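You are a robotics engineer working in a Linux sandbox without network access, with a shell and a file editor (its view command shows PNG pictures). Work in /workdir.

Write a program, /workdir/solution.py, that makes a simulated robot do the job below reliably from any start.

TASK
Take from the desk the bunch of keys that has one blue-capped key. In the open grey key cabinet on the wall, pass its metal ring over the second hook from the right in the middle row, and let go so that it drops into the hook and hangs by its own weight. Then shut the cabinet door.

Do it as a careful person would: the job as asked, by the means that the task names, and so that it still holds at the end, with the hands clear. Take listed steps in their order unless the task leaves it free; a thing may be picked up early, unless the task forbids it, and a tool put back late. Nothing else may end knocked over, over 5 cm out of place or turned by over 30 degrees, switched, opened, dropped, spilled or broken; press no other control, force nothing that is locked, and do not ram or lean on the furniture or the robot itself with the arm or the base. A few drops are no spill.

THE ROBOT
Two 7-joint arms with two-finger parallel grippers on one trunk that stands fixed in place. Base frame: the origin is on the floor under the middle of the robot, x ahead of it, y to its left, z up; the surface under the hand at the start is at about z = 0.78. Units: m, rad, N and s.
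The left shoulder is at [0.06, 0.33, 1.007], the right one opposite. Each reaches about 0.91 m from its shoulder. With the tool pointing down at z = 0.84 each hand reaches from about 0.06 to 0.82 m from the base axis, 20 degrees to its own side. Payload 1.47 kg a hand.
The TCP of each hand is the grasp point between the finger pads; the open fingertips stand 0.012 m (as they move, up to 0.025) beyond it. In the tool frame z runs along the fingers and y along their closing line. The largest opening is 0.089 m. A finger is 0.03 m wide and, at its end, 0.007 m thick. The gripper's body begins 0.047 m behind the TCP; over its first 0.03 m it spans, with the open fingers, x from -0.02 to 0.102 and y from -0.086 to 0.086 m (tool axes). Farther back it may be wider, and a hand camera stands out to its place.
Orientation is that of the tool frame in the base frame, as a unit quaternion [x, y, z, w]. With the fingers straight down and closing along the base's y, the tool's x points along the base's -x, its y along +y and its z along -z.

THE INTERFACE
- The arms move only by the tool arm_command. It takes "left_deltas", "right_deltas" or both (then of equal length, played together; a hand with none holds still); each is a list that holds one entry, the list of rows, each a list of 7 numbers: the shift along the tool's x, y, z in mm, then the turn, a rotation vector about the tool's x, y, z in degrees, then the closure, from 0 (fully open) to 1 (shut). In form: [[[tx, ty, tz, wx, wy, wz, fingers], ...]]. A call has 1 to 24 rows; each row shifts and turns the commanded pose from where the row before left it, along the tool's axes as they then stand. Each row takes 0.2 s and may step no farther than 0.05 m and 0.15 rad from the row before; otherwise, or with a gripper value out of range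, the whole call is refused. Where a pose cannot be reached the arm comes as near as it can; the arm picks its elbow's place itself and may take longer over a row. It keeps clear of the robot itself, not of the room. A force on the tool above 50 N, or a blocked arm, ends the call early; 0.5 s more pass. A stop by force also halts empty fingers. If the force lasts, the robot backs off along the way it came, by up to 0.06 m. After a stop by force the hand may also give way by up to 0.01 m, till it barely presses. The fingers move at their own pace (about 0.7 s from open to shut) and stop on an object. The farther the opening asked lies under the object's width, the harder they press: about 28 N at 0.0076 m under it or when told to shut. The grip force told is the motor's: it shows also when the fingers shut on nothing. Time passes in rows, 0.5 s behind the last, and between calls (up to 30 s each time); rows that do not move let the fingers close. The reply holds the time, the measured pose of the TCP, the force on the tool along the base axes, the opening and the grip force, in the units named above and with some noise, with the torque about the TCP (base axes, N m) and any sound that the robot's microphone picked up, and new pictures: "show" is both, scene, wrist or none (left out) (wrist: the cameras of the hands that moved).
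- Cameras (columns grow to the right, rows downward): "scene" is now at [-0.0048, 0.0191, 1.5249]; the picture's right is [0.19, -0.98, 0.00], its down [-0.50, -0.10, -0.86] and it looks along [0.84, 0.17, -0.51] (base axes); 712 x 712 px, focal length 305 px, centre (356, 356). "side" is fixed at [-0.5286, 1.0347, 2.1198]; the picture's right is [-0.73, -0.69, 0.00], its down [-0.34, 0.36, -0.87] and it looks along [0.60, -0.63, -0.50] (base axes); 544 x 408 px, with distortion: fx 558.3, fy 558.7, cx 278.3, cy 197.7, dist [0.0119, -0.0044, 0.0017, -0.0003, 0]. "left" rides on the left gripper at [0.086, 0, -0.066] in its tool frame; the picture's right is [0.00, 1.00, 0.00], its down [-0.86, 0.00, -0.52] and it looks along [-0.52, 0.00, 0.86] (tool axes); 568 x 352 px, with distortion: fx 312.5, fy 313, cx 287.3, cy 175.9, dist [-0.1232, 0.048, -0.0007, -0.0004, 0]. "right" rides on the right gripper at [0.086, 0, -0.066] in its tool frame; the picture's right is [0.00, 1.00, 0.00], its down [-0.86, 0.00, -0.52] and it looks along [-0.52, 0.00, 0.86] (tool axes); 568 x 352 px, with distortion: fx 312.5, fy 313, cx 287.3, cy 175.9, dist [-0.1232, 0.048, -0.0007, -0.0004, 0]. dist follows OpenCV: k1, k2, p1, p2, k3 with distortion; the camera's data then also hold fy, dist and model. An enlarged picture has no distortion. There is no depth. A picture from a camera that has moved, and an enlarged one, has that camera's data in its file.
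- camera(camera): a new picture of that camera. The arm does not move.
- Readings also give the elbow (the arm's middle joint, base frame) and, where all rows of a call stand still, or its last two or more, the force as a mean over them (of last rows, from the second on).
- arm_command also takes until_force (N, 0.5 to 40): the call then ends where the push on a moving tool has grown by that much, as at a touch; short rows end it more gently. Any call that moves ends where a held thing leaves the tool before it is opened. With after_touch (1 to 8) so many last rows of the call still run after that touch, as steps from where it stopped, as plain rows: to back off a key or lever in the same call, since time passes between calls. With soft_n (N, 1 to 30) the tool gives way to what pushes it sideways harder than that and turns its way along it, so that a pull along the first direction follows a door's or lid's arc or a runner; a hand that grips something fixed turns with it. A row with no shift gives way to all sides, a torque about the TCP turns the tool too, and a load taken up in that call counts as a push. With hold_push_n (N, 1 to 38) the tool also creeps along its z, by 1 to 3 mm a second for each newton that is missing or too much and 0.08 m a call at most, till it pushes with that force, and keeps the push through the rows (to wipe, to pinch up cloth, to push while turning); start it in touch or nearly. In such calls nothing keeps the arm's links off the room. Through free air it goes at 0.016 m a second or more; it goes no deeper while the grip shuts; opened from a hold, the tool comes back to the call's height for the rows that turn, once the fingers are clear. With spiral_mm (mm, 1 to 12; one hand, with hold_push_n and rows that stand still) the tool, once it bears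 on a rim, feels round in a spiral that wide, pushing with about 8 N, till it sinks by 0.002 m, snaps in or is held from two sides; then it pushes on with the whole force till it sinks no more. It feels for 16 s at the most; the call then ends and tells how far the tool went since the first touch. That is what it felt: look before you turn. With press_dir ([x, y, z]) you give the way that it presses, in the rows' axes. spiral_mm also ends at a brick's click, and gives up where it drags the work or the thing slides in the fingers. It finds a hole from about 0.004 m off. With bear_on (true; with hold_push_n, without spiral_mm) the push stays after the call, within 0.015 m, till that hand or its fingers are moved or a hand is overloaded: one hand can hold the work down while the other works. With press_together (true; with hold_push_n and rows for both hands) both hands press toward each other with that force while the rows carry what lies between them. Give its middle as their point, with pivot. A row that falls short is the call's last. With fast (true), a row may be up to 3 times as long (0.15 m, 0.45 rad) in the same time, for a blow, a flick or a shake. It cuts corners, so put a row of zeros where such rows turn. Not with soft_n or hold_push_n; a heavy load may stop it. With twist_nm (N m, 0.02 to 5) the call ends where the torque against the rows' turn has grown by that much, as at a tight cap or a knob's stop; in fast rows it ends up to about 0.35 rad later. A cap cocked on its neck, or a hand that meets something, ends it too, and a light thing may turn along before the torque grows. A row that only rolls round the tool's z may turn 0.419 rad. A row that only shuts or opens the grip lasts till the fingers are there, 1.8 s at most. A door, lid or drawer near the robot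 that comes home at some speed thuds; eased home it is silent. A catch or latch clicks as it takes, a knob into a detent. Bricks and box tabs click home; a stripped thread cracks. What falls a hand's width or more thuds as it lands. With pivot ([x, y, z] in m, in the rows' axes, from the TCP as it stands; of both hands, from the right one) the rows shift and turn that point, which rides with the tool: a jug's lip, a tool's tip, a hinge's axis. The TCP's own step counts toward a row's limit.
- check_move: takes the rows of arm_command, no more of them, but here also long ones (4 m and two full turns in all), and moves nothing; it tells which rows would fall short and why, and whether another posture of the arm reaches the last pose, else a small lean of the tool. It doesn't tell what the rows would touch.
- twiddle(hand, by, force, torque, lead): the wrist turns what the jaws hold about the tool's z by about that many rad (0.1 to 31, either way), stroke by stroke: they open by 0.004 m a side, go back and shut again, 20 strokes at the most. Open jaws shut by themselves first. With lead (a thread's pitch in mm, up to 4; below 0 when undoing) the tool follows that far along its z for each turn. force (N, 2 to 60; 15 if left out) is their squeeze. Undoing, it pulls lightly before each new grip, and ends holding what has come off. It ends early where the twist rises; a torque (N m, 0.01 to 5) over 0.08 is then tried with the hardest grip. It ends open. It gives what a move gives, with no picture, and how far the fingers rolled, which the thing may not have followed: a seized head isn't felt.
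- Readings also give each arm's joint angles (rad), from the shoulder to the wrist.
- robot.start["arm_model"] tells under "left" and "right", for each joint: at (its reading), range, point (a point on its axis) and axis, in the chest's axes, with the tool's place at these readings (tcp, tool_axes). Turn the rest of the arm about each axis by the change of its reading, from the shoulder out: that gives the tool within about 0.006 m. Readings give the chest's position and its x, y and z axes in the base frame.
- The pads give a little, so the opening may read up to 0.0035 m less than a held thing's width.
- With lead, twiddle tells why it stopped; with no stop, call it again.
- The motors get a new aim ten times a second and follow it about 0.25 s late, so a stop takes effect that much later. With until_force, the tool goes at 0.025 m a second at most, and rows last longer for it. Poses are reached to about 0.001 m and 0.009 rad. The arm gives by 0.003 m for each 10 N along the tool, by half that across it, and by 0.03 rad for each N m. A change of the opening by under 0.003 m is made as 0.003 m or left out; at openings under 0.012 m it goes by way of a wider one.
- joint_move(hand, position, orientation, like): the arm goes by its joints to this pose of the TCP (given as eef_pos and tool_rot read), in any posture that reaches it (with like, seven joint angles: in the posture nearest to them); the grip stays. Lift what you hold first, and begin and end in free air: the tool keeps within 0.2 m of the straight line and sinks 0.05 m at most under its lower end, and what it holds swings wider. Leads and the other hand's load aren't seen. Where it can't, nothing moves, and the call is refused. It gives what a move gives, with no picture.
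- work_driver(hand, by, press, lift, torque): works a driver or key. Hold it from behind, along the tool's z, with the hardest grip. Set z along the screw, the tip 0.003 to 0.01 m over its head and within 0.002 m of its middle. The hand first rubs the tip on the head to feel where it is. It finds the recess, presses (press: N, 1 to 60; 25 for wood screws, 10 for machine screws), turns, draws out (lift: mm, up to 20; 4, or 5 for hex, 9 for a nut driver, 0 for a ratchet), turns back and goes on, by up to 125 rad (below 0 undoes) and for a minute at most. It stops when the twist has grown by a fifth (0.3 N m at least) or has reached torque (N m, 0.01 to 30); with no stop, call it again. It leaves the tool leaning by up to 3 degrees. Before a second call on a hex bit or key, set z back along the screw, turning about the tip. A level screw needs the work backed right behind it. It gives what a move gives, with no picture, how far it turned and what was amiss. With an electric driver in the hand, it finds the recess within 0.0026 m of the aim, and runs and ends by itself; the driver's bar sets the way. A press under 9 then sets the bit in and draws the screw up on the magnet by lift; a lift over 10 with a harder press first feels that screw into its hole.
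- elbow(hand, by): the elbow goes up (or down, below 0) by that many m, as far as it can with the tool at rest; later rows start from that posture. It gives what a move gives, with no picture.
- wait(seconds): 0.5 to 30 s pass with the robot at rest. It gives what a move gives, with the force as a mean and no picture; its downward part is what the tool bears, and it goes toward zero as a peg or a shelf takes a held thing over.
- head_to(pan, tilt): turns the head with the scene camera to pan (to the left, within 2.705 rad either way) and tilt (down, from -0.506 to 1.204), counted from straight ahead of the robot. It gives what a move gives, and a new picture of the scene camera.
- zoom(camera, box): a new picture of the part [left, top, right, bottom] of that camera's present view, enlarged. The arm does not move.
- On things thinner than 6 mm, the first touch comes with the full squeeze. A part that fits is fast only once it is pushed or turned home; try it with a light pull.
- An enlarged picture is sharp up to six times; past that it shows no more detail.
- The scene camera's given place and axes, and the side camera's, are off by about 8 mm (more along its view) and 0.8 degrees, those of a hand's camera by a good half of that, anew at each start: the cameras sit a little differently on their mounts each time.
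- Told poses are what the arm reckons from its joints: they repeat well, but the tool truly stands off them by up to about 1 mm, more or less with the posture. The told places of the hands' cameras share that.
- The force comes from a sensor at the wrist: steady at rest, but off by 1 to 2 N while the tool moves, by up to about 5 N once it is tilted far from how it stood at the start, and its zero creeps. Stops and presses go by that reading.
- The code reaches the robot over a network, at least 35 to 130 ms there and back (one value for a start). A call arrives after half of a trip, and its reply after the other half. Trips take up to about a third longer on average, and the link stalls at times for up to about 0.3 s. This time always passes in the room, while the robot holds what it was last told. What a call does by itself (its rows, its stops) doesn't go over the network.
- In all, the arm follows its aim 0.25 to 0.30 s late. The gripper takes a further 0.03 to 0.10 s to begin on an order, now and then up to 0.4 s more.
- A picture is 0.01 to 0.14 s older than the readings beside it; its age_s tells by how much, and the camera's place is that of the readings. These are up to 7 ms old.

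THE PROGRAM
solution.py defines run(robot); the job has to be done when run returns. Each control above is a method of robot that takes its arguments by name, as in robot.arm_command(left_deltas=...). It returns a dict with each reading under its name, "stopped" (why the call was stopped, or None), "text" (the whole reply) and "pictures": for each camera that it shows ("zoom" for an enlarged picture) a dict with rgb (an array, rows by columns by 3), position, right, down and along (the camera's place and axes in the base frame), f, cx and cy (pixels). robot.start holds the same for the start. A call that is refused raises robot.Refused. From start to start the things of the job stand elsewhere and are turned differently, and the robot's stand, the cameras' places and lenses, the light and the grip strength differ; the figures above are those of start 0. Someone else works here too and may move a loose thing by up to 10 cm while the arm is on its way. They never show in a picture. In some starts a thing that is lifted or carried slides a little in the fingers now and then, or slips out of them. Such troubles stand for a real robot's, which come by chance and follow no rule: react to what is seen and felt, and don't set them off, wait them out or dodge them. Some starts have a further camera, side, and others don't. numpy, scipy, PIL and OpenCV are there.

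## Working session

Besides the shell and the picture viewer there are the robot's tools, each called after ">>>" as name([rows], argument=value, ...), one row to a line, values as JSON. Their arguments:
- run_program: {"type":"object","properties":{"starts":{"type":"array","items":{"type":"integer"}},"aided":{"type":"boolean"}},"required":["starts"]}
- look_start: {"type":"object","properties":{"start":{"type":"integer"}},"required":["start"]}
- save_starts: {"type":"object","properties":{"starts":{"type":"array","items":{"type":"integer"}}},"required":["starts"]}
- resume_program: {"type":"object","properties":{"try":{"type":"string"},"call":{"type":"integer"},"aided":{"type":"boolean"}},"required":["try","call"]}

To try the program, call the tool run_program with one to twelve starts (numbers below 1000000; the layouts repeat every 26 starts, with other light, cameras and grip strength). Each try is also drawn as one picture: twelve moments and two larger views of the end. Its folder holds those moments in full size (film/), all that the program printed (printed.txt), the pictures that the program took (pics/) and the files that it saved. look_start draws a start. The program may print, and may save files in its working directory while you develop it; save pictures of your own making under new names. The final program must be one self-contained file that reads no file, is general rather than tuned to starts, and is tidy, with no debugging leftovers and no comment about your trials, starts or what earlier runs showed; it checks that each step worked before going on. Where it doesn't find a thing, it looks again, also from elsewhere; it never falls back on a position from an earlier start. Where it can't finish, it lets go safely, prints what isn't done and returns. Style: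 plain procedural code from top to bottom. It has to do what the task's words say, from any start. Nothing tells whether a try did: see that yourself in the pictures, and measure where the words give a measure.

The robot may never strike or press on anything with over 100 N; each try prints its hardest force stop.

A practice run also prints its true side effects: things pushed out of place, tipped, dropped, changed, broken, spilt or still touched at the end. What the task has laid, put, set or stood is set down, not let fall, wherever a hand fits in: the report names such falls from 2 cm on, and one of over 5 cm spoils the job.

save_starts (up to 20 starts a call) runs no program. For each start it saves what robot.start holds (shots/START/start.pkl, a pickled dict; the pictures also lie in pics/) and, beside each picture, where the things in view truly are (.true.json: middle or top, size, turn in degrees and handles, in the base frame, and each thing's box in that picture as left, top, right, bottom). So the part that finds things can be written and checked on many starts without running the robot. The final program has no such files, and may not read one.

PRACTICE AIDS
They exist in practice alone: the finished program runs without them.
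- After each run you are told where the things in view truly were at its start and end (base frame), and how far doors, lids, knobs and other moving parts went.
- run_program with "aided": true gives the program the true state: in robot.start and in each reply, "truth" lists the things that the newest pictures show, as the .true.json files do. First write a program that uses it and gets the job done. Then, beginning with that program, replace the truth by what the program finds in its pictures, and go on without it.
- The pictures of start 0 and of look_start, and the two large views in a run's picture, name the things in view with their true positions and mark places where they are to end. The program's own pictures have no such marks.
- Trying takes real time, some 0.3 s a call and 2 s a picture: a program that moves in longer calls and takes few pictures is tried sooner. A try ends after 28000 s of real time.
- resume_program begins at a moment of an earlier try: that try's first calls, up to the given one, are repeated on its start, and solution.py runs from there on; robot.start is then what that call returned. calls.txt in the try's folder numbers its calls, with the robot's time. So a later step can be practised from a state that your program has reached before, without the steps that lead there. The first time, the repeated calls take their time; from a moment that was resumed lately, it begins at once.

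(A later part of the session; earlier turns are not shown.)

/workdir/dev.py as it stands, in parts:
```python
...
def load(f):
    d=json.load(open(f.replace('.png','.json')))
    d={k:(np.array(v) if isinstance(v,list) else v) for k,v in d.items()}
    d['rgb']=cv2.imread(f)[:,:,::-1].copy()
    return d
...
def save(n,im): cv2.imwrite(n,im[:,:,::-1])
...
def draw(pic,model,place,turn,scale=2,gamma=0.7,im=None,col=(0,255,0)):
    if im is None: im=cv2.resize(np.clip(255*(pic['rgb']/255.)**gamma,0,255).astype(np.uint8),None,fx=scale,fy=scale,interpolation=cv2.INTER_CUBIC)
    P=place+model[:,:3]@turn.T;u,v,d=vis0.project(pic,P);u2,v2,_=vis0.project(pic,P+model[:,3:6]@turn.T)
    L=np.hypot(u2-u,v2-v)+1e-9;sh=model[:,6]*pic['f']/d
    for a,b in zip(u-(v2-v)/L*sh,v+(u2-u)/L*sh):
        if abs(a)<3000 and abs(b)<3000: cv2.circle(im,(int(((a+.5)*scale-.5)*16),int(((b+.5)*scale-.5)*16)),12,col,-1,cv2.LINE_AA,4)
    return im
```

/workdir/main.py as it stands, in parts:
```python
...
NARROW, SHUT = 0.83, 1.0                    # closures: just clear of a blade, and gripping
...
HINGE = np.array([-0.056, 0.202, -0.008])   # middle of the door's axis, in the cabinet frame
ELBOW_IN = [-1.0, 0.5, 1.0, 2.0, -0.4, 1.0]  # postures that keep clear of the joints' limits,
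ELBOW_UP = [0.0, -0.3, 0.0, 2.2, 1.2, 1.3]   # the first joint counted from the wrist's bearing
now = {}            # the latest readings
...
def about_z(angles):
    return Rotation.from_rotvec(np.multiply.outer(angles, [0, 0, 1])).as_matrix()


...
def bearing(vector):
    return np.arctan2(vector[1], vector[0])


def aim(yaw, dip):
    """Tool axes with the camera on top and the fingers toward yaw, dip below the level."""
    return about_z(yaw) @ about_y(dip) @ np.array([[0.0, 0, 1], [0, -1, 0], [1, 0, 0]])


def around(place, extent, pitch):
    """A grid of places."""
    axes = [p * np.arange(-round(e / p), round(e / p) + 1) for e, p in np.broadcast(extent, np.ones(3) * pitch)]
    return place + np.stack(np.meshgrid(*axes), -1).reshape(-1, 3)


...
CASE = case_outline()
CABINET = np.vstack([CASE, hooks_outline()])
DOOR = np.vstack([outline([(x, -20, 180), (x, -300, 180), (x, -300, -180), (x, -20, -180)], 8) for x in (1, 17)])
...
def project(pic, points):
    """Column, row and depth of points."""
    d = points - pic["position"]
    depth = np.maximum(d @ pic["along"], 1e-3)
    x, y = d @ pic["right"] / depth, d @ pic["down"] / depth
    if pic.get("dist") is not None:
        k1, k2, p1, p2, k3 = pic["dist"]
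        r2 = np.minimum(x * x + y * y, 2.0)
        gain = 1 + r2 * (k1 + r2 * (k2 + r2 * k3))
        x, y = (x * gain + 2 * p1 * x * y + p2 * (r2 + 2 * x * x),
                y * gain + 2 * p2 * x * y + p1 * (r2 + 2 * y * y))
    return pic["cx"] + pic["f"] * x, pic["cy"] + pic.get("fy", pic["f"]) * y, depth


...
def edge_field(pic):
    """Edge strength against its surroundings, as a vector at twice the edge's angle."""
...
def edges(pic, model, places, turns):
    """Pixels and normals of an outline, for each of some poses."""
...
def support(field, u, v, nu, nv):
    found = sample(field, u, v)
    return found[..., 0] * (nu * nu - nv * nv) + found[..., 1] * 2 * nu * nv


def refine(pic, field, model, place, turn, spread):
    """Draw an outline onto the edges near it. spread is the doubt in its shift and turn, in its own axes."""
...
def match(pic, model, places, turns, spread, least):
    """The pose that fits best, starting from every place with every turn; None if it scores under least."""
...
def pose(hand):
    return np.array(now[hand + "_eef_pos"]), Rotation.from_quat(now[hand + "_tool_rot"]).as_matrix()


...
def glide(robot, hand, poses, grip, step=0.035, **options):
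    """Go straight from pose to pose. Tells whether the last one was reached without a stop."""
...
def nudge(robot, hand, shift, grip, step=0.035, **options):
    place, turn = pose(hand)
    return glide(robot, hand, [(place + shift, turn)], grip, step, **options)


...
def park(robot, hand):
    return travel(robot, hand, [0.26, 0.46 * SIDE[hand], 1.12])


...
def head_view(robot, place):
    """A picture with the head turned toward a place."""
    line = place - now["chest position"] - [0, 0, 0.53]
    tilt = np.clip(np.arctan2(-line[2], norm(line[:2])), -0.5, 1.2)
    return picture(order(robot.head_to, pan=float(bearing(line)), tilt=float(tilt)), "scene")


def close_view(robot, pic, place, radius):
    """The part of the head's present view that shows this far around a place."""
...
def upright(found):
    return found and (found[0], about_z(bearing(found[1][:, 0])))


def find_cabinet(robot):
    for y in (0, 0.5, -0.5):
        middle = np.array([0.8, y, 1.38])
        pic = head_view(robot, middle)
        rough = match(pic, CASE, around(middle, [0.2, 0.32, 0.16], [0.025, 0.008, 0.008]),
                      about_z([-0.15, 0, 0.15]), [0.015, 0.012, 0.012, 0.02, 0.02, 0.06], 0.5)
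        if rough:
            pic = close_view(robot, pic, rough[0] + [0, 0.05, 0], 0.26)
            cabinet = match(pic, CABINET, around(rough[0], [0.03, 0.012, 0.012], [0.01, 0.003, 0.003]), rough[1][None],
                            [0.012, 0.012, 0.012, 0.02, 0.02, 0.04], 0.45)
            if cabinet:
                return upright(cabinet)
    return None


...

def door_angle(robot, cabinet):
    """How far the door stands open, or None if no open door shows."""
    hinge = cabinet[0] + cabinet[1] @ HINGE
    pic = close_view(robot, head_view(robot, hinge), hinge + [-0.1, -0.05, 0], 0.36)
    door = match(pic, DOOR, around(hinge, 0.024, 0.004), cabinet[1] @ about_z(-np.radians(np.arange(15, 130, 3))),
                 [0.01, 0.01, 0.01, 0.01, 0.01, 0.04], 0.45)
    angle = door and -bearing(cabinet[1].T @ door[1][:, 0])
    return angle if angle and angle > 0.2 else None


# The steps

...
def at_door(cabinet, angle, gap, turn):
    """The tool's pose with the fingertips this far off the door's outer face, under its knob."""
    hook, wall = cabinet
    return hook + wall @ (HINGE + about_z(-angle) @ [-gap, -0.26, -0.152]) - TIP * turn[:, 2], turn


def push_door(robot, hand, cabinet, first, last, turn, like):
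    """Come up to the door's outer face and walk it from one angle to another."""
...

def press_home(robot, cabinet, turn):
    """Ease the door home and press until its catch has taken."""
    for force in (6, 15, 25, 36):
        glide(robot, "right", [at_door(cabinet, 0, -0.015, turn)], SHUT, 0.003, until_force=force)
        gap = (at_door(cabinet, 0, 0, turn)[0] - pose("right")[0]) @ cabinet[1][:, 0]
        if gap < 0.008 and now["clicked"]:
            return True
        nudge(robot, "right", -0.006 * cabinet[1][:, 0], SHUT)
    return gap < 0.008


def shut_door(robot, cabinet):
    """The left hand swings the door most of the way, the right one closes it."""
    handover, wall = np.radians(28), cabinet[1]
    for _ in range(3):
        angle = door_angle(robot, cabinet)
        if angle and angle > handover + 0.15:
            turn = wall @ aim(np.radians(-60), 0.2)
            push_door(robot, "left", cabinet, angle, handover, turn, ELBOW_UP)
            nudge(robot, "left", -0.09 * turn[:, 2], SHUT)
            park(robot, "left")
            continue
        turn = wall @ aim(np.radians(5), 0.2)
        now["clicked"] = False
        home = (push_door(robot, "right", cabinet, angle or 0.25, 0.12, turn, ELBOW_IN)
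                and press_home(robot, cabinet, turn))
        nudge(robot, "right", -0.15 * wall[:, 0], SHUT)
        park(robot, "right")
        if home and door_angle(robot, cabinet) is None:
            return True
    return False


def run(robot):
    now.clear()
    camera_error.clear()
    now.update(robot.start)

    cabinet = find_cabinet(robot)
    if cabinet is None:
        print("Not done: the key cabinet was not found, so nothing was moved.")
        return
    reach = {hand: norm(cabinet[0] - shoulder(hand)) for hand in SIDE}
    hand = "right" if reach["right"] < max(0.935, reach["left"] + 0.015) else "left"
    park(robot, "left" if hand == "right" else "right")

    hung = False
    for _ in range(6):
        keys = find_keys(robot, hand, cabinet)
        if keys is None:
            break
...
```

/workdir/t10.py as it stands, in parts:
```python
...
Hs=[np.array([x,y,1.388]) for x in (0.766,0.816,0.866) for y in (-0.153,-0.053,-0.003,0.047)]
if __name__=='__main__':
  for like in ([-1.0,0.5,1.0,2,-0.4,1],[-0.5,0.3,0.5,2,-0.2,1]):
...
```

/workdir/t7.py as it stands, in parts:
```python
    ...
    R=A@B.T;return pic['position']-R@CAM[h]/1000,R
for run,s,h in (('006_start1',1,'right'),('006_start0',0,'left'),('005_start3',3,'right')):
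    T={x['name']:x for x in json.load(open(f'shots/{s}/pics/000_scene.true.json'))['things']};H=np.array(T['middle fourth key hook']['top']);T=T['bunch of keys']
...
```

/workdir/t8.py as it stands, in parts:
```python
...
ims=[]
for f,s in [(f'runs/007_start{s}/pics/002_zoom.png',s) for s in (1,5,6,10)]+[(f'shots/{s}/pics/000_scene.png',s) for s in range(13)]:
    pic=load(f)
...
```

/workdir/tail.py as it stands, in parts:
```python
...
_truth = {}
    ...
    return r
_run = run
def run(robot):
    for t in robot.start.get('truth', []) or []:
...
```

View /workdir/runs/008_start2/pics/057_zoom.png

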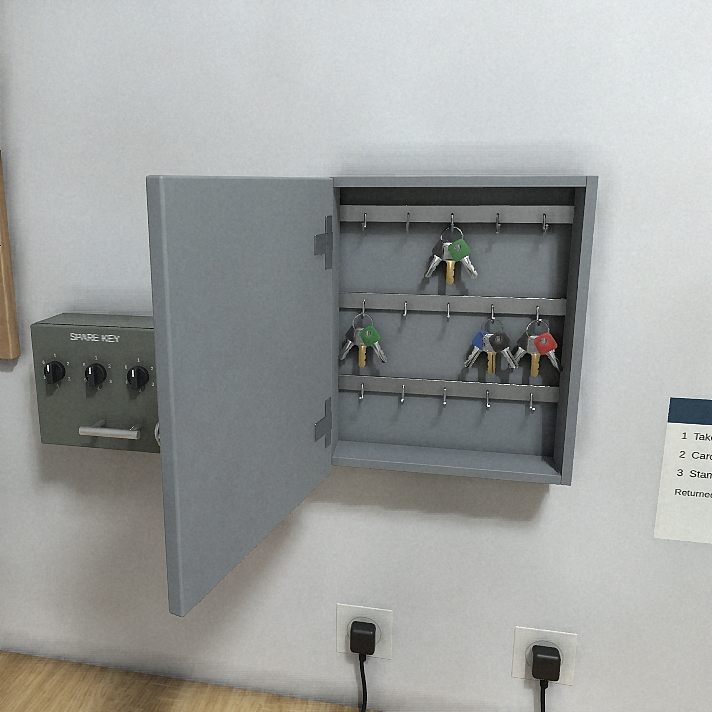

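```bash
cd /workdir && cat > t12.py <<'EOF'
import main as M, numpy as np, cv2, glob, json, time, sys
from main import *
from dev import load, draw, save
np.set_printoptions(precision=1,suppress=True,linewidth=200)
def sight(pic, zoom=None):
    middle=np.array([0.8,0,1.38])
    rough = match(pic, CASE, around(middle, [0.2, 0.32, 0.16], [0.025, 0.008, 0.008]),
                      about_z([-0.15, 0, 0.15]), [0.015, 0.012, 0.012, 0.02, 0.02, 0.06], 0.5)
    if zoom is None: return rough
    return match(zoom, CABINET, around(rough[0], [0.03, 0.012, 0.012], [0.01, 0.003, 0.003]), rough[1][None],
                            [0.012, 0.012, 0.012, 0.02, 0.02, 0.04], 0.45)
def dang(pic, cabinet):
    hook, wall = cabinet
    field = edge_field(pic)
    behind = support(field, *edges(pic, CASE, hook, wall))[0] - 0.2
    fits=[]
    for guess in np.radians(np.arange(0,130,3)):
        score, hinge, turn = refine(pic, field, DOOR, hook + wall @ HINGE, wall @ about_z(-guess), np.array([0.003]*3+[0.008,0.008,0.03]))
        eye, points = (pic["position"] - hinge) @ turn, (hook + CASE[:, :3] @ wall.T - hinge) @ turn
        crossing = eye + (points - eye) * eye[0] / (eye[0] - points[:, :1])
        hidden = (eye[0] * points[:, 0] < 0) & (abs(crossing[:, 1] + 0.15) < 0.155) & (abs(crossing[:, 2]) < 0.185)
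        fits.append(((score - 0.2) * len(DOOR) + behind[~hidden].sum(), -np.degrees(bearing(wall.T @ turn[:, 0])), score, behind[~hidden].sum(), (hinge,turn)))
    return sorted(fits,key=lambda f:-f[0])
def rep(n,fits):
    b=fits[0]; o=[f for f in fits if abs(f[1]-b[1])>4][0]
    print(n,'best',np.array(b[:4])*[1,1,100,1],'other',np.array(o[:4])*[1,1,100,1])
if __name__=='__main__':
    d='runs/008_start2/pics/'
    cab=sight(load(d+'001_scene.png'),load(d+'002_zoom.png'))
    p=load(d+'057_zoom.png');t=time.time();f=dang(p,cab);print(time.time()-t);rep('057',f)
    im=draw(p,CASE,*cab,1.3);draw(p,DOOR,*f[0][4],1.3,im=im,col=(255,0,0));save('v/a.jpg',im)
    for r in ('006_start0','006_start1'):
        fs=sorted(glob.glob(f'runs/{r}/pics/*scene.png'))
        cab=sight(load(fs[1]))
        for x in fs[1:]:
            rep(x[5:],dang(load(x),cab))
EOF
python3 t12.py
```

```text
0.30314183235168457
057 best [379.2 105.2  61.1 284.6] other [328.4  81.6  39.1 284.6]
006_start0/pics/003_scene.png best [461.8 106.2  61.  367.6] other [402.5  78.7  35.2 367.6]
006_start0/pics/006_scene.png best [498.4 106.8  75.2 371.5] other [465.2 101.4  60.7 371.7]
006_start0/pics/015_scene.png best [377.8 106.2  56.2 294.6] other [343.8  91.7  41.4 294.6]
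006_start0/pics/024_scene.png best [402.5 106.2  58.9 312.9] other [366.6  93.4  43.3 312.9]
006_start0/pics/029_scene.png best [501.6 106.7  74.9 375.3] other [469.8 101.3  61.  375.5]
006_start0/pics/030_scene.png best [424.6  69.6  68.1 314. ] other [277.8  94.7   8.1 305.2]
006_start0/pics/031_scene.png best [257.   35.5  76.8 126.5] other [144.4  14.7  65.5  39.7]
006_start0/pics/032_scene.png best [157.1   3.2  88.3   0. ] other [146.5   8.1  83.7   0. ]
006_start0/pics/035_scene.png best [152.7   0.   86.4   0. ] other [147.3   4.5  84.1   0. ]
006_start0/pics/036_scene.png best [151.4   0.1  85.8   0. ] other [146.5   4.5  83.7   0. ]
006_start0/pics/037_scene.png best [151.6   0.3  85.9   0. ] other [146.9   4.6  83.9   0. ]
006_start0/pics/038_scene.png best [146.9   0.3  83.9   0. ] other [142.3   4.7  81.9   0. ]
006_start0/pics/039_scene.png best [153.3   0.   86.7   0. ] other [147.8   4.3  84.2   0. ]
006_start1/pics/001_scene.png best [441.4 108.2  64.4 339.2] other [421.5 103.4  55.5 339.7]
006_start1/pics/004_scene.png best [444.2 108.1  67.3 335.4] other [421.8 103.3  57.3 336. ]
006_start1/pics/011_scene.png best [433.9 108.2  64.6 331.3] other [412.8 103.3  55.2 331.9]
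006_start1/pics/013_scene.png best [446.2 108.1  66.1 340.3] other [424.7 103.3  56.4 341. ]
006_start1/pics/016_scene.png best [446.9 108.1  66.8 339.3] other [424.8 103.4  56.9 339.8]
006_start1/pics/023_scene.png best [344.1 108.2  65.5 239.4] other [323.  103.4  56.1 240.1]
006_start1/pics/032_scene.png best [365.9 108.2  65.3 261.7] other [344.9 103.4  55.9 262.3]
006_start1/pics/038_scene.png best [443.7 108.1  63.5 343.7] other [423.  103.3  54.3 344.3]
006_start1/pics/039_scene.png best [359.7  73.1  66.7 252.3] other [211.4  82.8  10.8 232.7]
006_start1/pics/040_scene.png best [189.8  40.1  72.1  70. ] other [141.4  35.6  59.2  51.2]
006_start1/pics/041_scene.png best [127.6   6.9  75.5   0. ] other [124.3   2.4  74.    0. ]
006_start1/pics/043_scene.png best [131.8   4.   77.3   0. ] other [128.    9.6  75.7   0. ]
006_start1/pics/044_scene.png best [131.   4.  77.   0.] other [128.4   9.7  75.8   0. ]
006_start1/pics/045_scene.png best [131.1   6.3  77.    0. ] other [125.6   2.2  74.6   0. ]
006_start1/pics/046_scene.png best [146.4   3.4  83.6   0. ] other [134.4  12.6  78.4   0. ]
```

View /workdir/v/a.jpg

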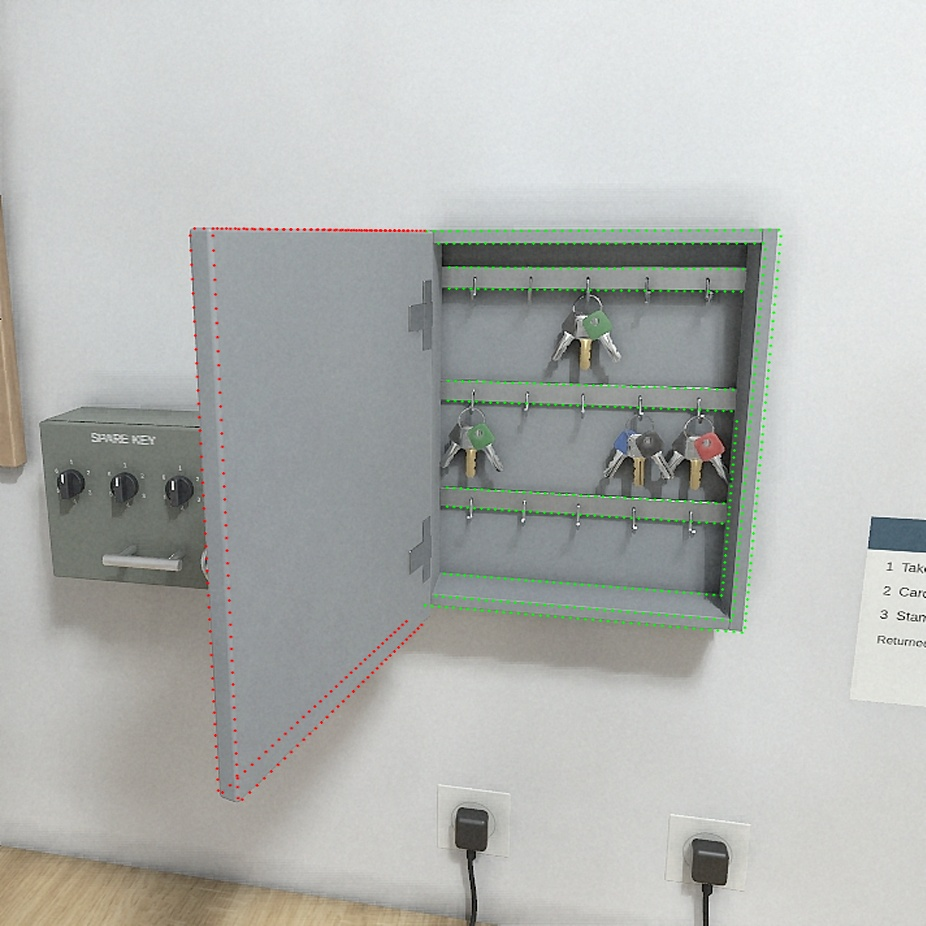

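```bash
cd /workdir && python3 - <<'EOF'
s=open('main.py').read()
a=s.index('def door_angle'); b=s.index('# The steps')
s=s[:a]+'''def door_angle(robot, sighted):
    """The angle that best explains the door's edges and those of the case that it leaves in view."""
    hook, wall = sighted
    pic = close_view(robot, head_view(robot, hook), hook + wall @ [-0.15, 0.15, 0], 0.36)
    field = edge_field(pic)
    behind = support(field, *edges(pic, CASE, hook, wall))[0] - 0.2
    fits = []
    for guess in np.radians(np.arange(0, 130, 3)):
        score, hinge, turn = refine(pic, field, DOOR, hook + wall @ HINGE, wall @ about_z(-guess),
                                    np.array([0.003, 0.003, 0.003, 0.008, 0.008, 0.03]))
        eye, points = (pic["position"] - hinge) @ turn, (hook + CASE[:, :3] @ wall.T - hinge) @ turn
        _, y, z = (eye + (points - eye) * eye[0] / (eye[0] - points[:, :1])).T
        hidden = (eye[0] * points[:, 0] < 0) & (abs(y + 0.15) < 0.155) & (abs(z) < 0.185)
        fits.append(((score - 0.2) * len(DOOR) + behind[~hidden].sum(), -bearing(wall.T @ turn[:, 0])))
    return max(fits)[1]


'''+s[b:]
s=s.replace('''            if cabinet:
                return upright(cabinet)
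''','''            if cabinet:
                return cabinet
''')
a=s.index('def press_home'); b=s.index('def run(')
s=s[:a]+'''def press_home(robot, cabinet, turn):
    """Ease the door home and press until it stands firm in its place and the catch has taken."""
    for force in (6, 15, 25, 36):
        glide(robot, "right", [at_door(cabinet, 0, -0.015, turn)], SHUT, 0.003, until_force=force)
        gap = (at_door(cabinet, 0, 0, turn)[0] - pose("right")[0]) @ cabinet[1][:, 0]
        firm = now["stopped"] and gap < 0.008
        if firm and now["clicked"]:
            break
        nudge(robot, "right", -0.006 * cabinet[1][:, 0], SHUT)
    return firm


def shut_door(robot, cabinet, sighted):
    """The left hand swings the door most of the way, the right one closes it."""
    handover, wall = np.radians(28), cabinet[1]
    angle = door_angle(robot, sighted)
    for _ in range(5):
        home = False
        if angle > handover + 0.15:
            turn = wall @ aim(np.radians(-60), 0.2)
            push_door(robot, "left", cabinet, angle, handover, turn, ELBOW_UP)
            nudge(robot, "left", -0.09 * turn[:, 2], SHUT)
            park(robot, "left")
        else:
            turn = wall @ aim(np.radians(5), 0.2)
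            now["clicked"] = False
            if push_door(robot, "right", cabinet, max(angle, 0.12), 0.12, turn, ELBOW_IN):
                home = press_home(robot, cabinet, turn)
            nudge(robot, "right", -0.15 * wall[:, 0], SHUT)
            park(robot, "right")
        angle = door_angle(robot, sighted)
        if home and angle < 0.12:
            return True
    return False


'''+s[b:]
s=s.replace('''    cabinet = find_cabinet(robot)
    if cabinet is None:
        print("Not done: the key cabinet was not found, so nothing was moved.")
        return
''','''    sighted = find_cabinet(robot)
    if sighted is None:
        print("Not done: the key cabinet was not found, so nothing was moved.")
        return
    cabinet = upright(sighted)
''').replace("shut_door(robot, cabinet):\n        print","shut_door(robot, cabinet, sighted):\n        print")
open('main.py','w').write(s)
t=open('tail.py').read()
t=t.replace("_run = run\n","""_door = door_angle
def door_angle(robot, s):
    a = _door(robot, s); print('      DOOR', round(np.degrees(a), 1), 'true', _truth.get('door')); return a
_run = run
""")
open('tail.py','w').write(t)
EOF
grep -n "shut_door" main.py; cat main.py tail.py > solution.py; python3 -c "import solution"
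```

```text
605:def shut_door(robot, cabinet, sighted):
668:    elif not shut_door(robot, cabinet, sighted):
```

>>> run_program(starts=[2,0,1], aided=true)

```text
start 2: the program ran to its end; ended at 193 s after 104 calls; force stops 0; side effects: none; picture: runs/009_start2/film.png
truly, at the start (base frame, m): bunch of keys middle [0.261, -0.058, 0.783], turned -83.0 degrees; middle fourth key hook top [0.766, -0.053, 1.388], turned -90.0 degrees; key cabinet door middle [0.563, 0.18, 1.38], turned to 105.0 degrees (shut 0.0, open 105.0); right code wheel middle [0.713, 0.39, 1.308], turned to 0.0 degrees (shut 0.0, open 300.0); middle code wheel middle [0.713, 0.45, 1.308], turned to 0.0 degrees (shut 0.0, open 300.0); key safe door middle [0.723, 0.449, 1.283], turned to 0.0 degrees (shut 0.0, open 110.0); alarm test key middle [0.355, 0.302, 0.806], slid to -0.0 (shut 0.0, open 0.002); alarm battery flap middle [0.407, 0.33, 0.805], turned to -0.0 degrees (shut 0.0, open 110.0); left code wheel middle [0.713, 0.51, 1.308], turned to 0.0 degrees (shut 0.0, open 300.0); carbon monoxide alarm middle [0.375, 0.33, 0.792], turned -90.0 degrees; alkaline battery middle [0.399, 0.328, 0.791], turned -90.0 degrees; key card middle [0.34, -0.34, 0.781], turned -104.0 degrees
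truly, at the end (base frame, m): bunch of keys middle [0.765, -0.053, 1.358], turned 69.0 degrees; middle fourth key hook top [0.766, -0.053, 1.388], turned -90.0 degrees; key cabinet door middle [0.718, -0.001, 1.38], turned to -0.0 degrees (shut 0.0, open 105.0); pen middle [0.36, 0.5, 0.785], turned -20.0 degrees; new key card middle [0.37, -0.48, 0.781], turned -82.0 degrees; alarm test key middle [0.355, 0.302, 0.806], slid to -0.0 (shut 0.0, open 0.002); key card middle [0.34, -0.34, 0.781], turned -104.0 degrees; carbon monoxide alarm middle [0.375, 0.33, 0.792], turned -90.0 degrees; alarm battery flap middle [0.407, 0.33, 0.805], turned to -0.0 degrees (shut 0.0, open 110.0); alkaline battery middle [0.399, 0.328, 0.791], turned -90.0 degrees; mug middle [0.328, -0.774, 0.896], turned -130.0 degrees; erase key middle [0.516, -0.486, 0.804], slid to -0.0 (shut 0.0, open 0.002); guest registration card middle [0.37, 0.66, 0.78], turned -86.0 degrees; write key middle [0.55, -0.486, 0.804], slid to -0.0 (shut 0.0, open 0.002); kettle lid middle [0.551, -0.785, 1.065], turned to -0.0 degrees (shut 0.0, open 82.0); nights dial middle [0.615, -0.47, 0.857], turned to 0.0 degrees (shut 0.0, open 200.0)
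truly, parts that move: key cabinet door turns from 0 (shut) to 105 (open) degrees: 105 at the start, -0 to 105 on the way, -0 at the end; right code wheel turns from 0 (shut) to 300 (open) degrees: 0 at the start, 0 to 0 on the way, 0 at the end; middle code wheel turns from 0 (shut) to 300 (open) degrees: 0 at the start, 0 to 0 on the way, 0 at the end; key safe door turns from 0 (shut) to 110 (open) degrees: 0 at the start, 0 to 0 on the way, 0 at the end; alarm test key slides from 0 (shut) to 2 (open) mm: -0 at the start, -0 to -0 on the way, -0 at the end; alarm battery flap turns from 0 (shut) to 110 (open) degrees: -0 at the start, -0 to -0 on the way, -0 at the end; left code wheel turns from 0 (shut) to 300 (open) degrees: 0 at the start, 0 to 0 on the way, 0 at the end; terminal C key slides from 0 (shut) to 2 (open) mm: -0 at the start, -0 to -0 on the way, -0 at the end
de<<genexpr><travel<park r [0.259, -0.4585, 1.1194] F [-0.4, -0.1, -0.2] w 0.0149 q [ 0.6 -1.  -0.5  2.2 -0.5  1.9  0. ] 
      DOOR 12.8 true -0.0
 89  166.9 set_fingers<push_door<shut_door r [0.2593, -0.4588, 1.1197] F [-0.3, 0.1, 0.0] w 0.0 q [ 0.5 -1.  -0.5  2.2 -0.5  1.9  0. ] 
 90  170.0 swing<push_door<shut_door r [0.5047, -0.0735, 1.1753] F [-0.6, 0.2, 0.4] w 0.0 q [-0.  -0.5  0.5  2.3 -1.6  0.3  2. ] 
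 91  171.3 glide<push_door<shut_door r [0.5736, -0.0923, 1.2352] F [-0.7, 0.3, -0.2] w 0.0 q [-0.1 -0.3  0.4  2.1 -1.5  0.2  1.7] 
 92  173.6 glide<push_door<shut_door r [0.6469, -0.1088, 1.2359] F [-0.6, 0.1, 0.3] w 0.0 q [-0.1 -0.1  0.4  1.9 -1.7  0.2  1.8] 
 93  177.1 glide<press_home<shut_door r [0.6828, -0.1111, 1.2339] F [-0.9, 0.1, -0.1] w 0.0 q [-0.1  0.   0.4  1.8 -1.7  0.2  1.7] in row 14 (right hand): the force on the tool changed by as much as was asked; the
 94  177.9 glide<nudge<press_home<shut_door r [0.6769, -0.1107, 1.2346] F [-0.5, 0.0, -0.2] w 0.0 q [-0.1  0.   0.4  1.8 -1.7  0.2  1.7] 
 95  179.7 glide<press_home<shut_door r [0.6825, -0.1109, 1.235] F [-4.0, -0.5, 0.1] w 0.0 q [-0.1  0.   0.4  1.8 -1.7  0.2  1.7] in row 6 (right hand): the force on the tool changed by as much as was asked; the 
 96  180.5 glide<nudge<press_home<shut_door r [0.6777, -0.1113, 1.2341] F [-0.6, 0.1, 0.0] w 0.0 q [-0.1  0.   0.4  1.8 -1.7  0.2  1.7] 
 97  182.4 glide<press_home<shut_door r [0.6826, -0.1113, 1.2351] F [-4.4, -0.5, 0.1] w 0.0 q [-0.1  0.   0.4  1.8 -1.7  0.2  1.7] in row 7 (right hand): the force on the tool changed by as much as was asked; the 
 98  183.3 glide<nudge<press_home<shut_door r [0.6777, -0.1113, 1.2343] F [-0.6, 0.2, 0.0] w 0.0 q [-0.1  0.   0.4  1.8 -1.7  0.2  1.8] 
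 99  185.5 glide<press_home<shut_door r [0.6827, -0.1114, 1.2355] F [-5.7, -0.7, 0.5] w 0.0 q [-0.1  0.   0.4  1.8 -1.7  0.2  1.8] in row 8 (right hand): the force on the tool changed by as much as was asked; the 
100  186.4 glide<nudge<press_home<shut_door r [0.6784, -0.1113, 1.2349] F [-0.7, 0.2, 0.0] w 0.0 q [-0.1  0.   0.4  1.8 -1.7  0.2  1.8] 
101  188.2 glide<nudge<shut_door r [0.528, -0.1112, 1.2357] F [-0.6, 0.3, -0.2] w 0.0 q [-0.  -0.5  0.3  2.3 -1.5  0.2  1.7] 
102  192.2 glide<<genexpr><travel<park r [0.2612, -0.4616, 1.122] F [-0.5, 0.2, 0.0] w 0.0149 q [ 0.6 -1.  -0.5  2.2 -0.5  1.9  0. ] 
      DOOR 10.1 true -0.0
Not done: the keys hang on their hook, but the cabinet door is not shut.
cal {'right': array([-3.9, -0.1,  1.8])} calls 104 time 193.3

start 0: the program ran to its end; ended at 128 s after 64 calls; force stops 0; side effects: none; picture: runs/009_start0/film.png
truly, at the start (base frame, m): bunch of keys middle [0.355, -0.195, 0.783], turned -29.0 degrees; middle fourth key hook top [0.866, 0.047, 1.388], turned -90.0 degrees; key cabinet door middle [0.663, 0.28, 1.38], turned to 105.0 degrees (shut 0.0, open 105.0); alarm test key middle [0.455, 0.402, 0.806], slid to -0.0 (shut 0.0, open 0.002)
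truly, at the end (base frame, m): bunch of keys middle [0.865, 0.047, 1.358], turned 79.0 degrees; middle fourth key hook top [0.866, 0.047, 1.388], turned -90.0 degrees; key cabinet door middle [0.818, 0.099, 1.38], turned to -0.0 degrees (shut 0.0, open 105.0); mug middle [0.428, -0.674, 0.896], turned -130.0 degrees; alarm test key middle [0.455, 0.402, 0.806], slid to -0.0 (shut 0.0, open 0.002); carbon monoxide alarm middle [0.475, 0.43, 0.792], turned -90.0 degrees; alarm battery flap middle [0.507, 0.43, 0.805], turned to -0.0 degrees (shut 0.0, open 110.0); alkaline battery middle [0.499, 0.428, 0.791], turned -90.0 degrees; new key card middle [0.47, -0.38, 0.781], turned -82.0 degrees; pen middle [0.46, 0.6, 0.785], turned -20.0 degrees; key card middle [0.44, -0.24, 0.781], turned -104.0 degrees; tea bag middle [0.44, -0.77, 0.854], turned -75.0 degrees
truly, parts that move: key cabinet door turns from 0 (shut) to 105 (open) degrees: 105 at the start, -0 to 105 on the way, -0 at the end; alarm test key slides from 0 (shut) to 2 (open) mm: -0 at the start, -0 to -0 on the way, -0 at the end; terminal C key slides from 0 (shut) to 2 (open) mm: -0 at the start, -0 to -0 on the way, -0 at the end; terminal 0 key slides from 0 (shut) to 2 (open) mm: -0 at the start, -0 to -0 on the way, -0 at the end; terminal 7 key slides from 0 (shut) to 2 (open) mm: -0 at the start, -0 to -0 on the way, -0 at the end; terminal OK key slides from 0 (shut) to 2 (open) mm: -0 at the start, -0 to -0 on the way, -0 at the end; terminal 8 key slides from 0 (shut) to 2 (open) mm: -0 at the start, -0 to -0 on the way, -0 at the end; terminal 4 key slides from 0 (shut) to 2 (open) mm: -0 at the start, -0 to -0 on the way, -0 at the end
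   74.1 glide<nudge l [0.6954, 0.0717, 1.3213] F [-0.6, -2.9, -0.3] w 0.0148 q [-1.9 -0.3  2.2  1.8  0.1 -0.5  0.1] 
 43   77.5 glide<<genexpr><travel l [0.4956, 0.0419, 0.9802] F [-0.1, 0.8, 0.6] w 0.0148 q [-1.5 -0.5  1.8  1.8  0.5  1.3 -0. ] 
 44   81.3 glide<<genexpr><travel<park l [0.26, 0.4599, 1.1207] F [0.1, 0.2, 0.0] w 0.0148 q [-0.8 -0.8  0.1  2.2  0.1  1.7 -1. ] 
      DOOR 105.5 true 105.0
 47   84.5 set_fingers<push_door<shut_door l [0.2603, 0.4594, 1.1205] F [0.3, 0.1, -0.2] w 0.0 q [-0.8 -0.8  0.1  2.2  0.1  1.7 -1. ] 
 48   86.8 swing<push_door<shut_door l [0.4939, 0.4128, 1.1706] F [1.2, -1.8, -1.2] w 0.0 q [-0.8 -0.1 -0.   2.1  1.3  1.7 -2. ] 
 49   88.0 glide<push_door<shut_door l [0.5637, 0.3942, 1.2306] F [1.1, -1.7, -0.6] w 0.0 q [-0.7 -0.   0.   1.8  1.4  1.6 -1.8] 
 50   93.4 glide<push_door<shut_door l [0.5716, 0.1468, 1.2319] F [1.1, -1.5, -0.6] w 0.0 q [-0.5 -0.3  0.4  2.1  1.6  1.1 -1.7] 
 51   96.8 glide<push_door<shut_door l [0.6723, 0.045, 1.232] F [1.2, -1.7, -0.5] w 0.0 q [-0.3  0.2  0.6  1.7  1.4  0.7 -1.7] 
 52   98.1 glide<nudge<shut_door l [0.6276, 0.1213, 1.2496] F [1.4, -1.7, -0.6] w 0.0 q [-0.4 -0.1  0.5  1.9  1.5  1.  -1.7] 
 53  101.9 glide<<genexpr><travel<park l [0.2611, 0.461, 1.1195] F [0.4, 0.2, -0.2] w 0.0148 q [-0.8 -0.8  0.1  2.2  0.1  1.7 -1.8] 
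      DOOR 27.6 true 27.6
 56  104.6 set_fingers<push_door<shut_door r [0.2604, -0.46, 1.1202] F [-0.2, 0.2, -0.2] w 0.0 q [ 0.9 -1.2 -0.6  2.2 -0.6  2.  -2.8] 
 57  110.9 swing<push_door<shut_door r [0.5487, 0.0624, 1.1708] F [-0.3, 0.5, 0.2] w 0.0 q [-0.  -0.   0.9  2.  -1.7  0.7  1.9] 
 58  113.0 glide<push_door<shut_door r [0.6176, 0.0432, 1.2303] F [-0.3, 0.7, 0.2] w 0.0 q [-0.1  0.1  0.9  1.7 -1.7  0.7  1.7] 
 59  116.6 glide<push_door<shut_door r [0.7493, -0.0094, 1.23] F [-0.5, 0.6, 0.4] w 0.0 q [-0.1  0.5  0.8  1.4 -1.8  0.6  1.5]  heard: click
 60  119.9 glide<press_home<shut_door r [0.7829, -0.0101, 1.2297] F [-2.1, -0.1, 0.0] w 0.0 q [-0.   0.6  0.8  1.2 -1.8  0.6  1.4] in row 14 (right hand): the force on the tool changed by as much as was asked; the
 61  122.3 glide<nudge<shut_door r [0.6341, -0.0107, 1.2295] F [-0.5, 0.8, 0.3] w 0.0 q [-0.2  0.   0.8  1.8 -1.6  0.5  1.7] 
 62  126.3 glide<<genexpr><travel<park r [0.2587, -0.4588, 1.12] F [0.0, -0.1, -0.1] w 0.0148 q [ 0.3 -0.9 -0.4  2.2 -0.3  1.8 -0.2] 
      DOOR 2.0 true -0.0
Done: the keys hang on their hook and the cabinet door is shut.
cal {'left': array([-3.2,  3.3,  6.9])} calls 64 time 127.4

start 1: the program ran to its end; ended at 227 s after 128 calls; force stops 0; side effects: none; picture: runs/009_start1/film.png
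truly, at the start (base frame, m): bunch of keys middle [0.289, -0.099, 0.783], turned -39.0 degrees; middle fourth key hook top [0.766, -0.053, 1.388], turned -90.0 degrees; key cabinet door middle [0.563, 0.18, 1.38], turned to 105.0 degrees (shut 0.0, open 105.0); right code wheel middle [0.713, 0.39, 1.308], turned to 0.0 degrees (shut 0.0, open 300.0); middle code wheel middle [0.713, 0.45, 1.308], turned to 0.0 degrees (shut 0.0, open 300.0); key safe door middle [0.723, 0.449, 1.283], turned to 0.0 degrees (shut 0.0, open 110.0); alarm test key middle [0.355, 0.302, 0.806], slid to -0.0 (shut 0.0, open 0.002); alarm battery flap middle [0.407, 0.33, 0.805], turned to -0.0 degrees (shut 0.0, open 110.0); left code wheel middle [0.713, 0.51, 1.308], turned to 0.0 degrees (shut 0.0, open 300.0); carbon monoxide alarm middle [0.375, 0.33, 0.792], turned -90.0 degrees; alkaline battery middle [0.399, 0.328, 0.791], turned -90.0 degrees; key card middle [0.34, -0.34, 0.781], turned -104.0 degrees
truly, at the end (base frame, m): bunch of keys middle [0.766, -0.053, 1.357], turned 163.0 degrees; middle fourth key hook top [0.766, -0.053, 1.388], turned -90.0 degrees; key cabinet door middle [0.718, -0.001, 1.38], turned to -0.0 degrees (shut 0.0, open 105.0); pen middle [0.36, 0.5, 0.785], turned -20.0 degrees; new key card middle [0.37, -0.48, 0.781], turned -82.0 degrees; alarm test key middle [0.355, 0.302, 0.806], slid to -0.0 (shut 0.0, open 0.002); key card middle [0.34, -0.34, 0.781], turned -104.0 degrees; carbon monoxide alarm middle [0.375, 0.33, 0.792], turned -90.0 degrees; alarm battery flap middle [0.407, 0.33, 0.805], turned to -0.0 degrees (shut 0.0, open 110.0); alkaline battery middle [0.399, 0.328, 0.791], turned -90.0 degrees; mug middle [0.328, -0.774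, 0.896], turned -130.0 degrees; erase key middle [0.516, -0.486, 0.804], slid to -0.0 (shut 0.0, open 0.002); guest registration card middle [0.37, 0.66, 0.78], turned -86.0 degrees; write key middle [0.55, -0.486, 0.804], slid to -0.0 (shut 0.0, open 0.002); kettle lid middle [0.551, -0.785, 1.065], turned to -0.0 degrees (shut 0.0, open 82.0); nights dial middle [0.615, -0.47, 0.857], turned to 0.0 degrees (shut 0.0, open 200.0)
truly, parts that move: key cabinet door turns from 0 (shut) to 105 (open) degrees: 105 at the start, -0 to 105 on the way, -0 at the end; right code wheel turns from 0 (shut) to 300 (open) degrees: 0 at the start, 0 to 0 on the way, 0 at the end; middle code wheel turns from 0 (shut) to 300 (open) degrees: 0 at the start, 0 to 0 on the way, 0 at the end; key safe door turns from 0 (shut) to 110 (open) degrees: 0 at the start, 0 to 0 on the way, 0 at the end; alarm test key slides from 0 (shut) to 2 (open) mm: -0 at the start, -0 to -0 on the way, -0 at the end; alarm battery flap turns from 0 (shut) to 110 (open) degrees: -0 at the start, -0 to -0 on the way, -0 at the end; left code wheel turns from 0 (shut) to 300 (open) degrees: 0 at the start, 0 to 0 on the way, 0 at the end; terminal C key slides from 0 (shut) to 2 (open) mm: -0 at the start, -0 to -0 on the way, -0 at the end
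 197.3 glide<<genexpr><travel<park r [0.2601, -0.46, 1.121] F [0.5, 0.2, -0.1] w 0.0148 q [ 0.6 -1.  -0.5  2.2 -0.5  1.9  0. ] 
      DOOR 10.0 true -0.0
113  201.0 set_fingers<push_door<shut_door r [0.2592, -0.4587, 1.1213] F [0.7, -0.1, -0.3] w 0.0 q [ 0.6 -1.  -0.5  2.2 -0.5  1.9  0. ] 
114  204.3 swing<push_door<shut_door r [0.5169, -0.0779, 1.1729] F [0.4, 0.0, 0.3] w 0.0 q [-0.  -0.5  0.5  2.3 -1.7  0.3  2. ] 
115  205.6 glide<push_door<shut_door r [0.5881, -0.0987, 1.2339] F [0.3, -0.2, -0.2] w 0.0 q [-0.1 -0.3  0.4  2.1 -1.6  0.2  1.7] 
116  207.4 glide<push_door<shut_door r [0.6471, -0.11, 1.2328] F [0.0, -0.5, 0.4] w 0.0 q [-0.1 -0.1  0.4  1.9 -1.7  0.2  1.8] 
117  210.9 glide<press_home<shut_door r [0.6828, -0.1117, 1.2329] F [0.5, -0.2, 0.4] w 0.0 q [-0.1  0.   0.4  1.8 -1.7  0.2  1.7] in row 14 (right hand): the force on the tool changed by as much as was asked; the
118  211.8 glide<nudge<press_home<shut_door r [0.677, -0.1115, 1.2327] F [0.7, -0.3, 0.3] w 0.0 q [-0.1  0.   0.4  1.8 -1.7  0.2  1.7] 
119  213.7 glide<press_home<shut_door r [0.6827, -0.1116, 1.2334] F [-3.0, -0.9, 0.1] w 0.0 q [-0.1  0.   0.4  1.8 -1.7  0.2  1.7] in row 6 (right hand): the force on the tool changed by as much as was asked; the 
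120  214.5 glide<nudge<press_home<shut_door r [0.6779, -0.1117, 1.2332] F [0.4, -0.3, 0.2] w 0.0 q [-0.1  0.   0.4  1.8 -1.7  0.2  1.7] 
121  216.5 glide<press_home<shut_door r [0.6827, -0.1117, 1.2336] F [-3.2, -1.0, 0.2] w 0.0 q [-0.1  0.   0.4  1.8 -1.7  0.2  1.7] in row 7 (right hand): the force on the tool changed by as much as was asked; the 
122  217.3 glide<nudge<press_home<shut_door r [0.6778, -0.1115, 1.2333] F [1.0, -0.4, 0.2] w 0.0 q [-0.1  0.   0.4  1.8 -1.7  0.2  1.7] 
123  219.5 glide<press_home<shut_door r [0.6828, -0.1114, 1.2335] F [-3.3, -1.3, 1.0] w 0.0 q [-0.1  0.   0.4  1.8 -1.7  0.2  1.8] in row 8 (right hand): the force on the tool changed by as much as was asked; the 
124  220.5 glide<nudge<press_home<shut_door r [0.6787, -0.1124, 1.2333] F [0.9, -0.2, 0.1] w 0.0 q [-0.1  0.   0.4  1.8 -1.7  0.2  1.8] 
125  222.3 glide<nudge<shut_door r [0.5286, -0.1122, 1.2335] F [0.7, -0.2, 0.3] w 0.0 q [-0.  -0.5  0.3  2.3 -1.5  0.2  1.7] 
126  225.5 glide<<genexpr><travel<park r [0.2589, -0.4594, 1.1177] F [0.6, 0.0, -0.2] w 0.0148 q [ 0.6 -1.1 -0.5  2.2 -0.5  1.9  0. ] 
      DOOR 10.1 true -0.0
Not done: the keys hang on their hook, but the cabinet door is not shut.
cal {'right': array([0.3, 4. , 5.1])} calls 128 time 226.7
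```

```bash
cd /workdir && cat > t13.py <<'EOF'
from t12 import *
d='runs/009_start2/pics/'
cab=sight(load(d+'001_scene.png'),load(d+'002_zoom.png'))
fs=sorted(glob.glob(d+'*zoom.png'))
for x in fs[2:]:
    p=load(x);f=dang(p,cab);rep(x,f)
im=draw(p,DOOR,cab[0]+cab[1]@HINGE,cab[1],1.8);draw(p,DOOR,*f[0][4],1.8,im=im,col=(255,0,0));save('v/a.jpg',im[200:1000,400:1200])
EOF
python3 t13.py; grep -n "DOOR\|click" runs/009_start*/printed.txt | cut -c1-200
```

```text
runs/009_start2/pics/048_zoom.png best [590.7 104.9  65.5 486.2] other [524.5  78.5  36.6 486.2]
runs/009_start2/pics/060_zoom.png best [145.2  33.6  61.1  50.7] other [140.4  28.9  59.5  49.6]
runs/009_start2/pics/072_zoom.png best [114.2  12.9  69.6   0. ] other [105.1   4.   65.7   0. ]
runs/009_start2/pics/092_zoom.png best [105.7  10.1  66.    0. ] other [102.6   3.1  64.6   0. ]
runs/009_start2/pics/111_zoom.png best [104.3  12.8  65.4   0. ] other [103.5   3.9  65.    0. ]
runs/009_start2/pics/129_zoom.png best [107.7  10.1  66.8   0. ] other [102.4   3.   64.5   0. ]
runs/009_start0/printed.txt:60:      DOOR 105.5 true 105.0
runs/009_start0/printed.txt:68:      DOOR 27.6 true 27.6
runs/009_start0/printed.txt:72: 59  116.6 glide<push_door<shut_door r [0.7493, -0.0094, 1.23] F [-0.5, 0.6, 0.4] w 0.0 q [-0.1  0.5  0.8  1.4 -1.8  0.6  1.5]  heard: click
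runs/009_start0/printed.txt:76:      DOOR 2.0 true -0.0
runs/009_start1/printed.txt:64:      DOOR 105.1 true 105.0
runs/009_start1/printed.txt:72:      DOOR 27.9 true 28.2
runs/009_start1/printed.txt:76: 75  130.9 glide<push_door<shut_door r [0.6474, -0.109, 1.2332] F [1.0, -0.3, 0.6] w 0.0 q [-0.1 -0.1  0.4  1.9 -1.7  0.2  1.8]  heard: click
runs/009_start1/printed.txt:80:      DOOR 9.7 true -0.0
runs/009_start1/printed.txt:95:      DOOR 9.9 true -0.0
runs/009_start1/printed.txt:110:      DOOR 10.0 true -0.0
runs/009_start1/printed.txt:125:      DOOR 10.1 true -0.0
runs/009_start2/printed.txt:40:      DOOR 104.9 true 105.0
runs/009_start2/printed.txt:48:      DOOR 33.6 true 28.8
runs/009_start2/printed.txt:52: 51   98.2 glide<push_door<shut_door r [0.6461, -0.1088, 1.2356] F [-0.8, 0.0, 0.0] w 0.0 q [-0.  -0.1  0.3  1.9 -1.7  0.2  1.8]  heard: click
runs/009_start2/printed.txt:56:      DOOR 12.9 true -0.0
runs/009_start2/printed.txt:71:      DOOR 10.1 true -0.0
runs/009_start2/printed.txt:86:      DOOR 12.8 true -0.0
runs/009_start2/printed.txt:101:      DOOR 10.1 true -0.0
```

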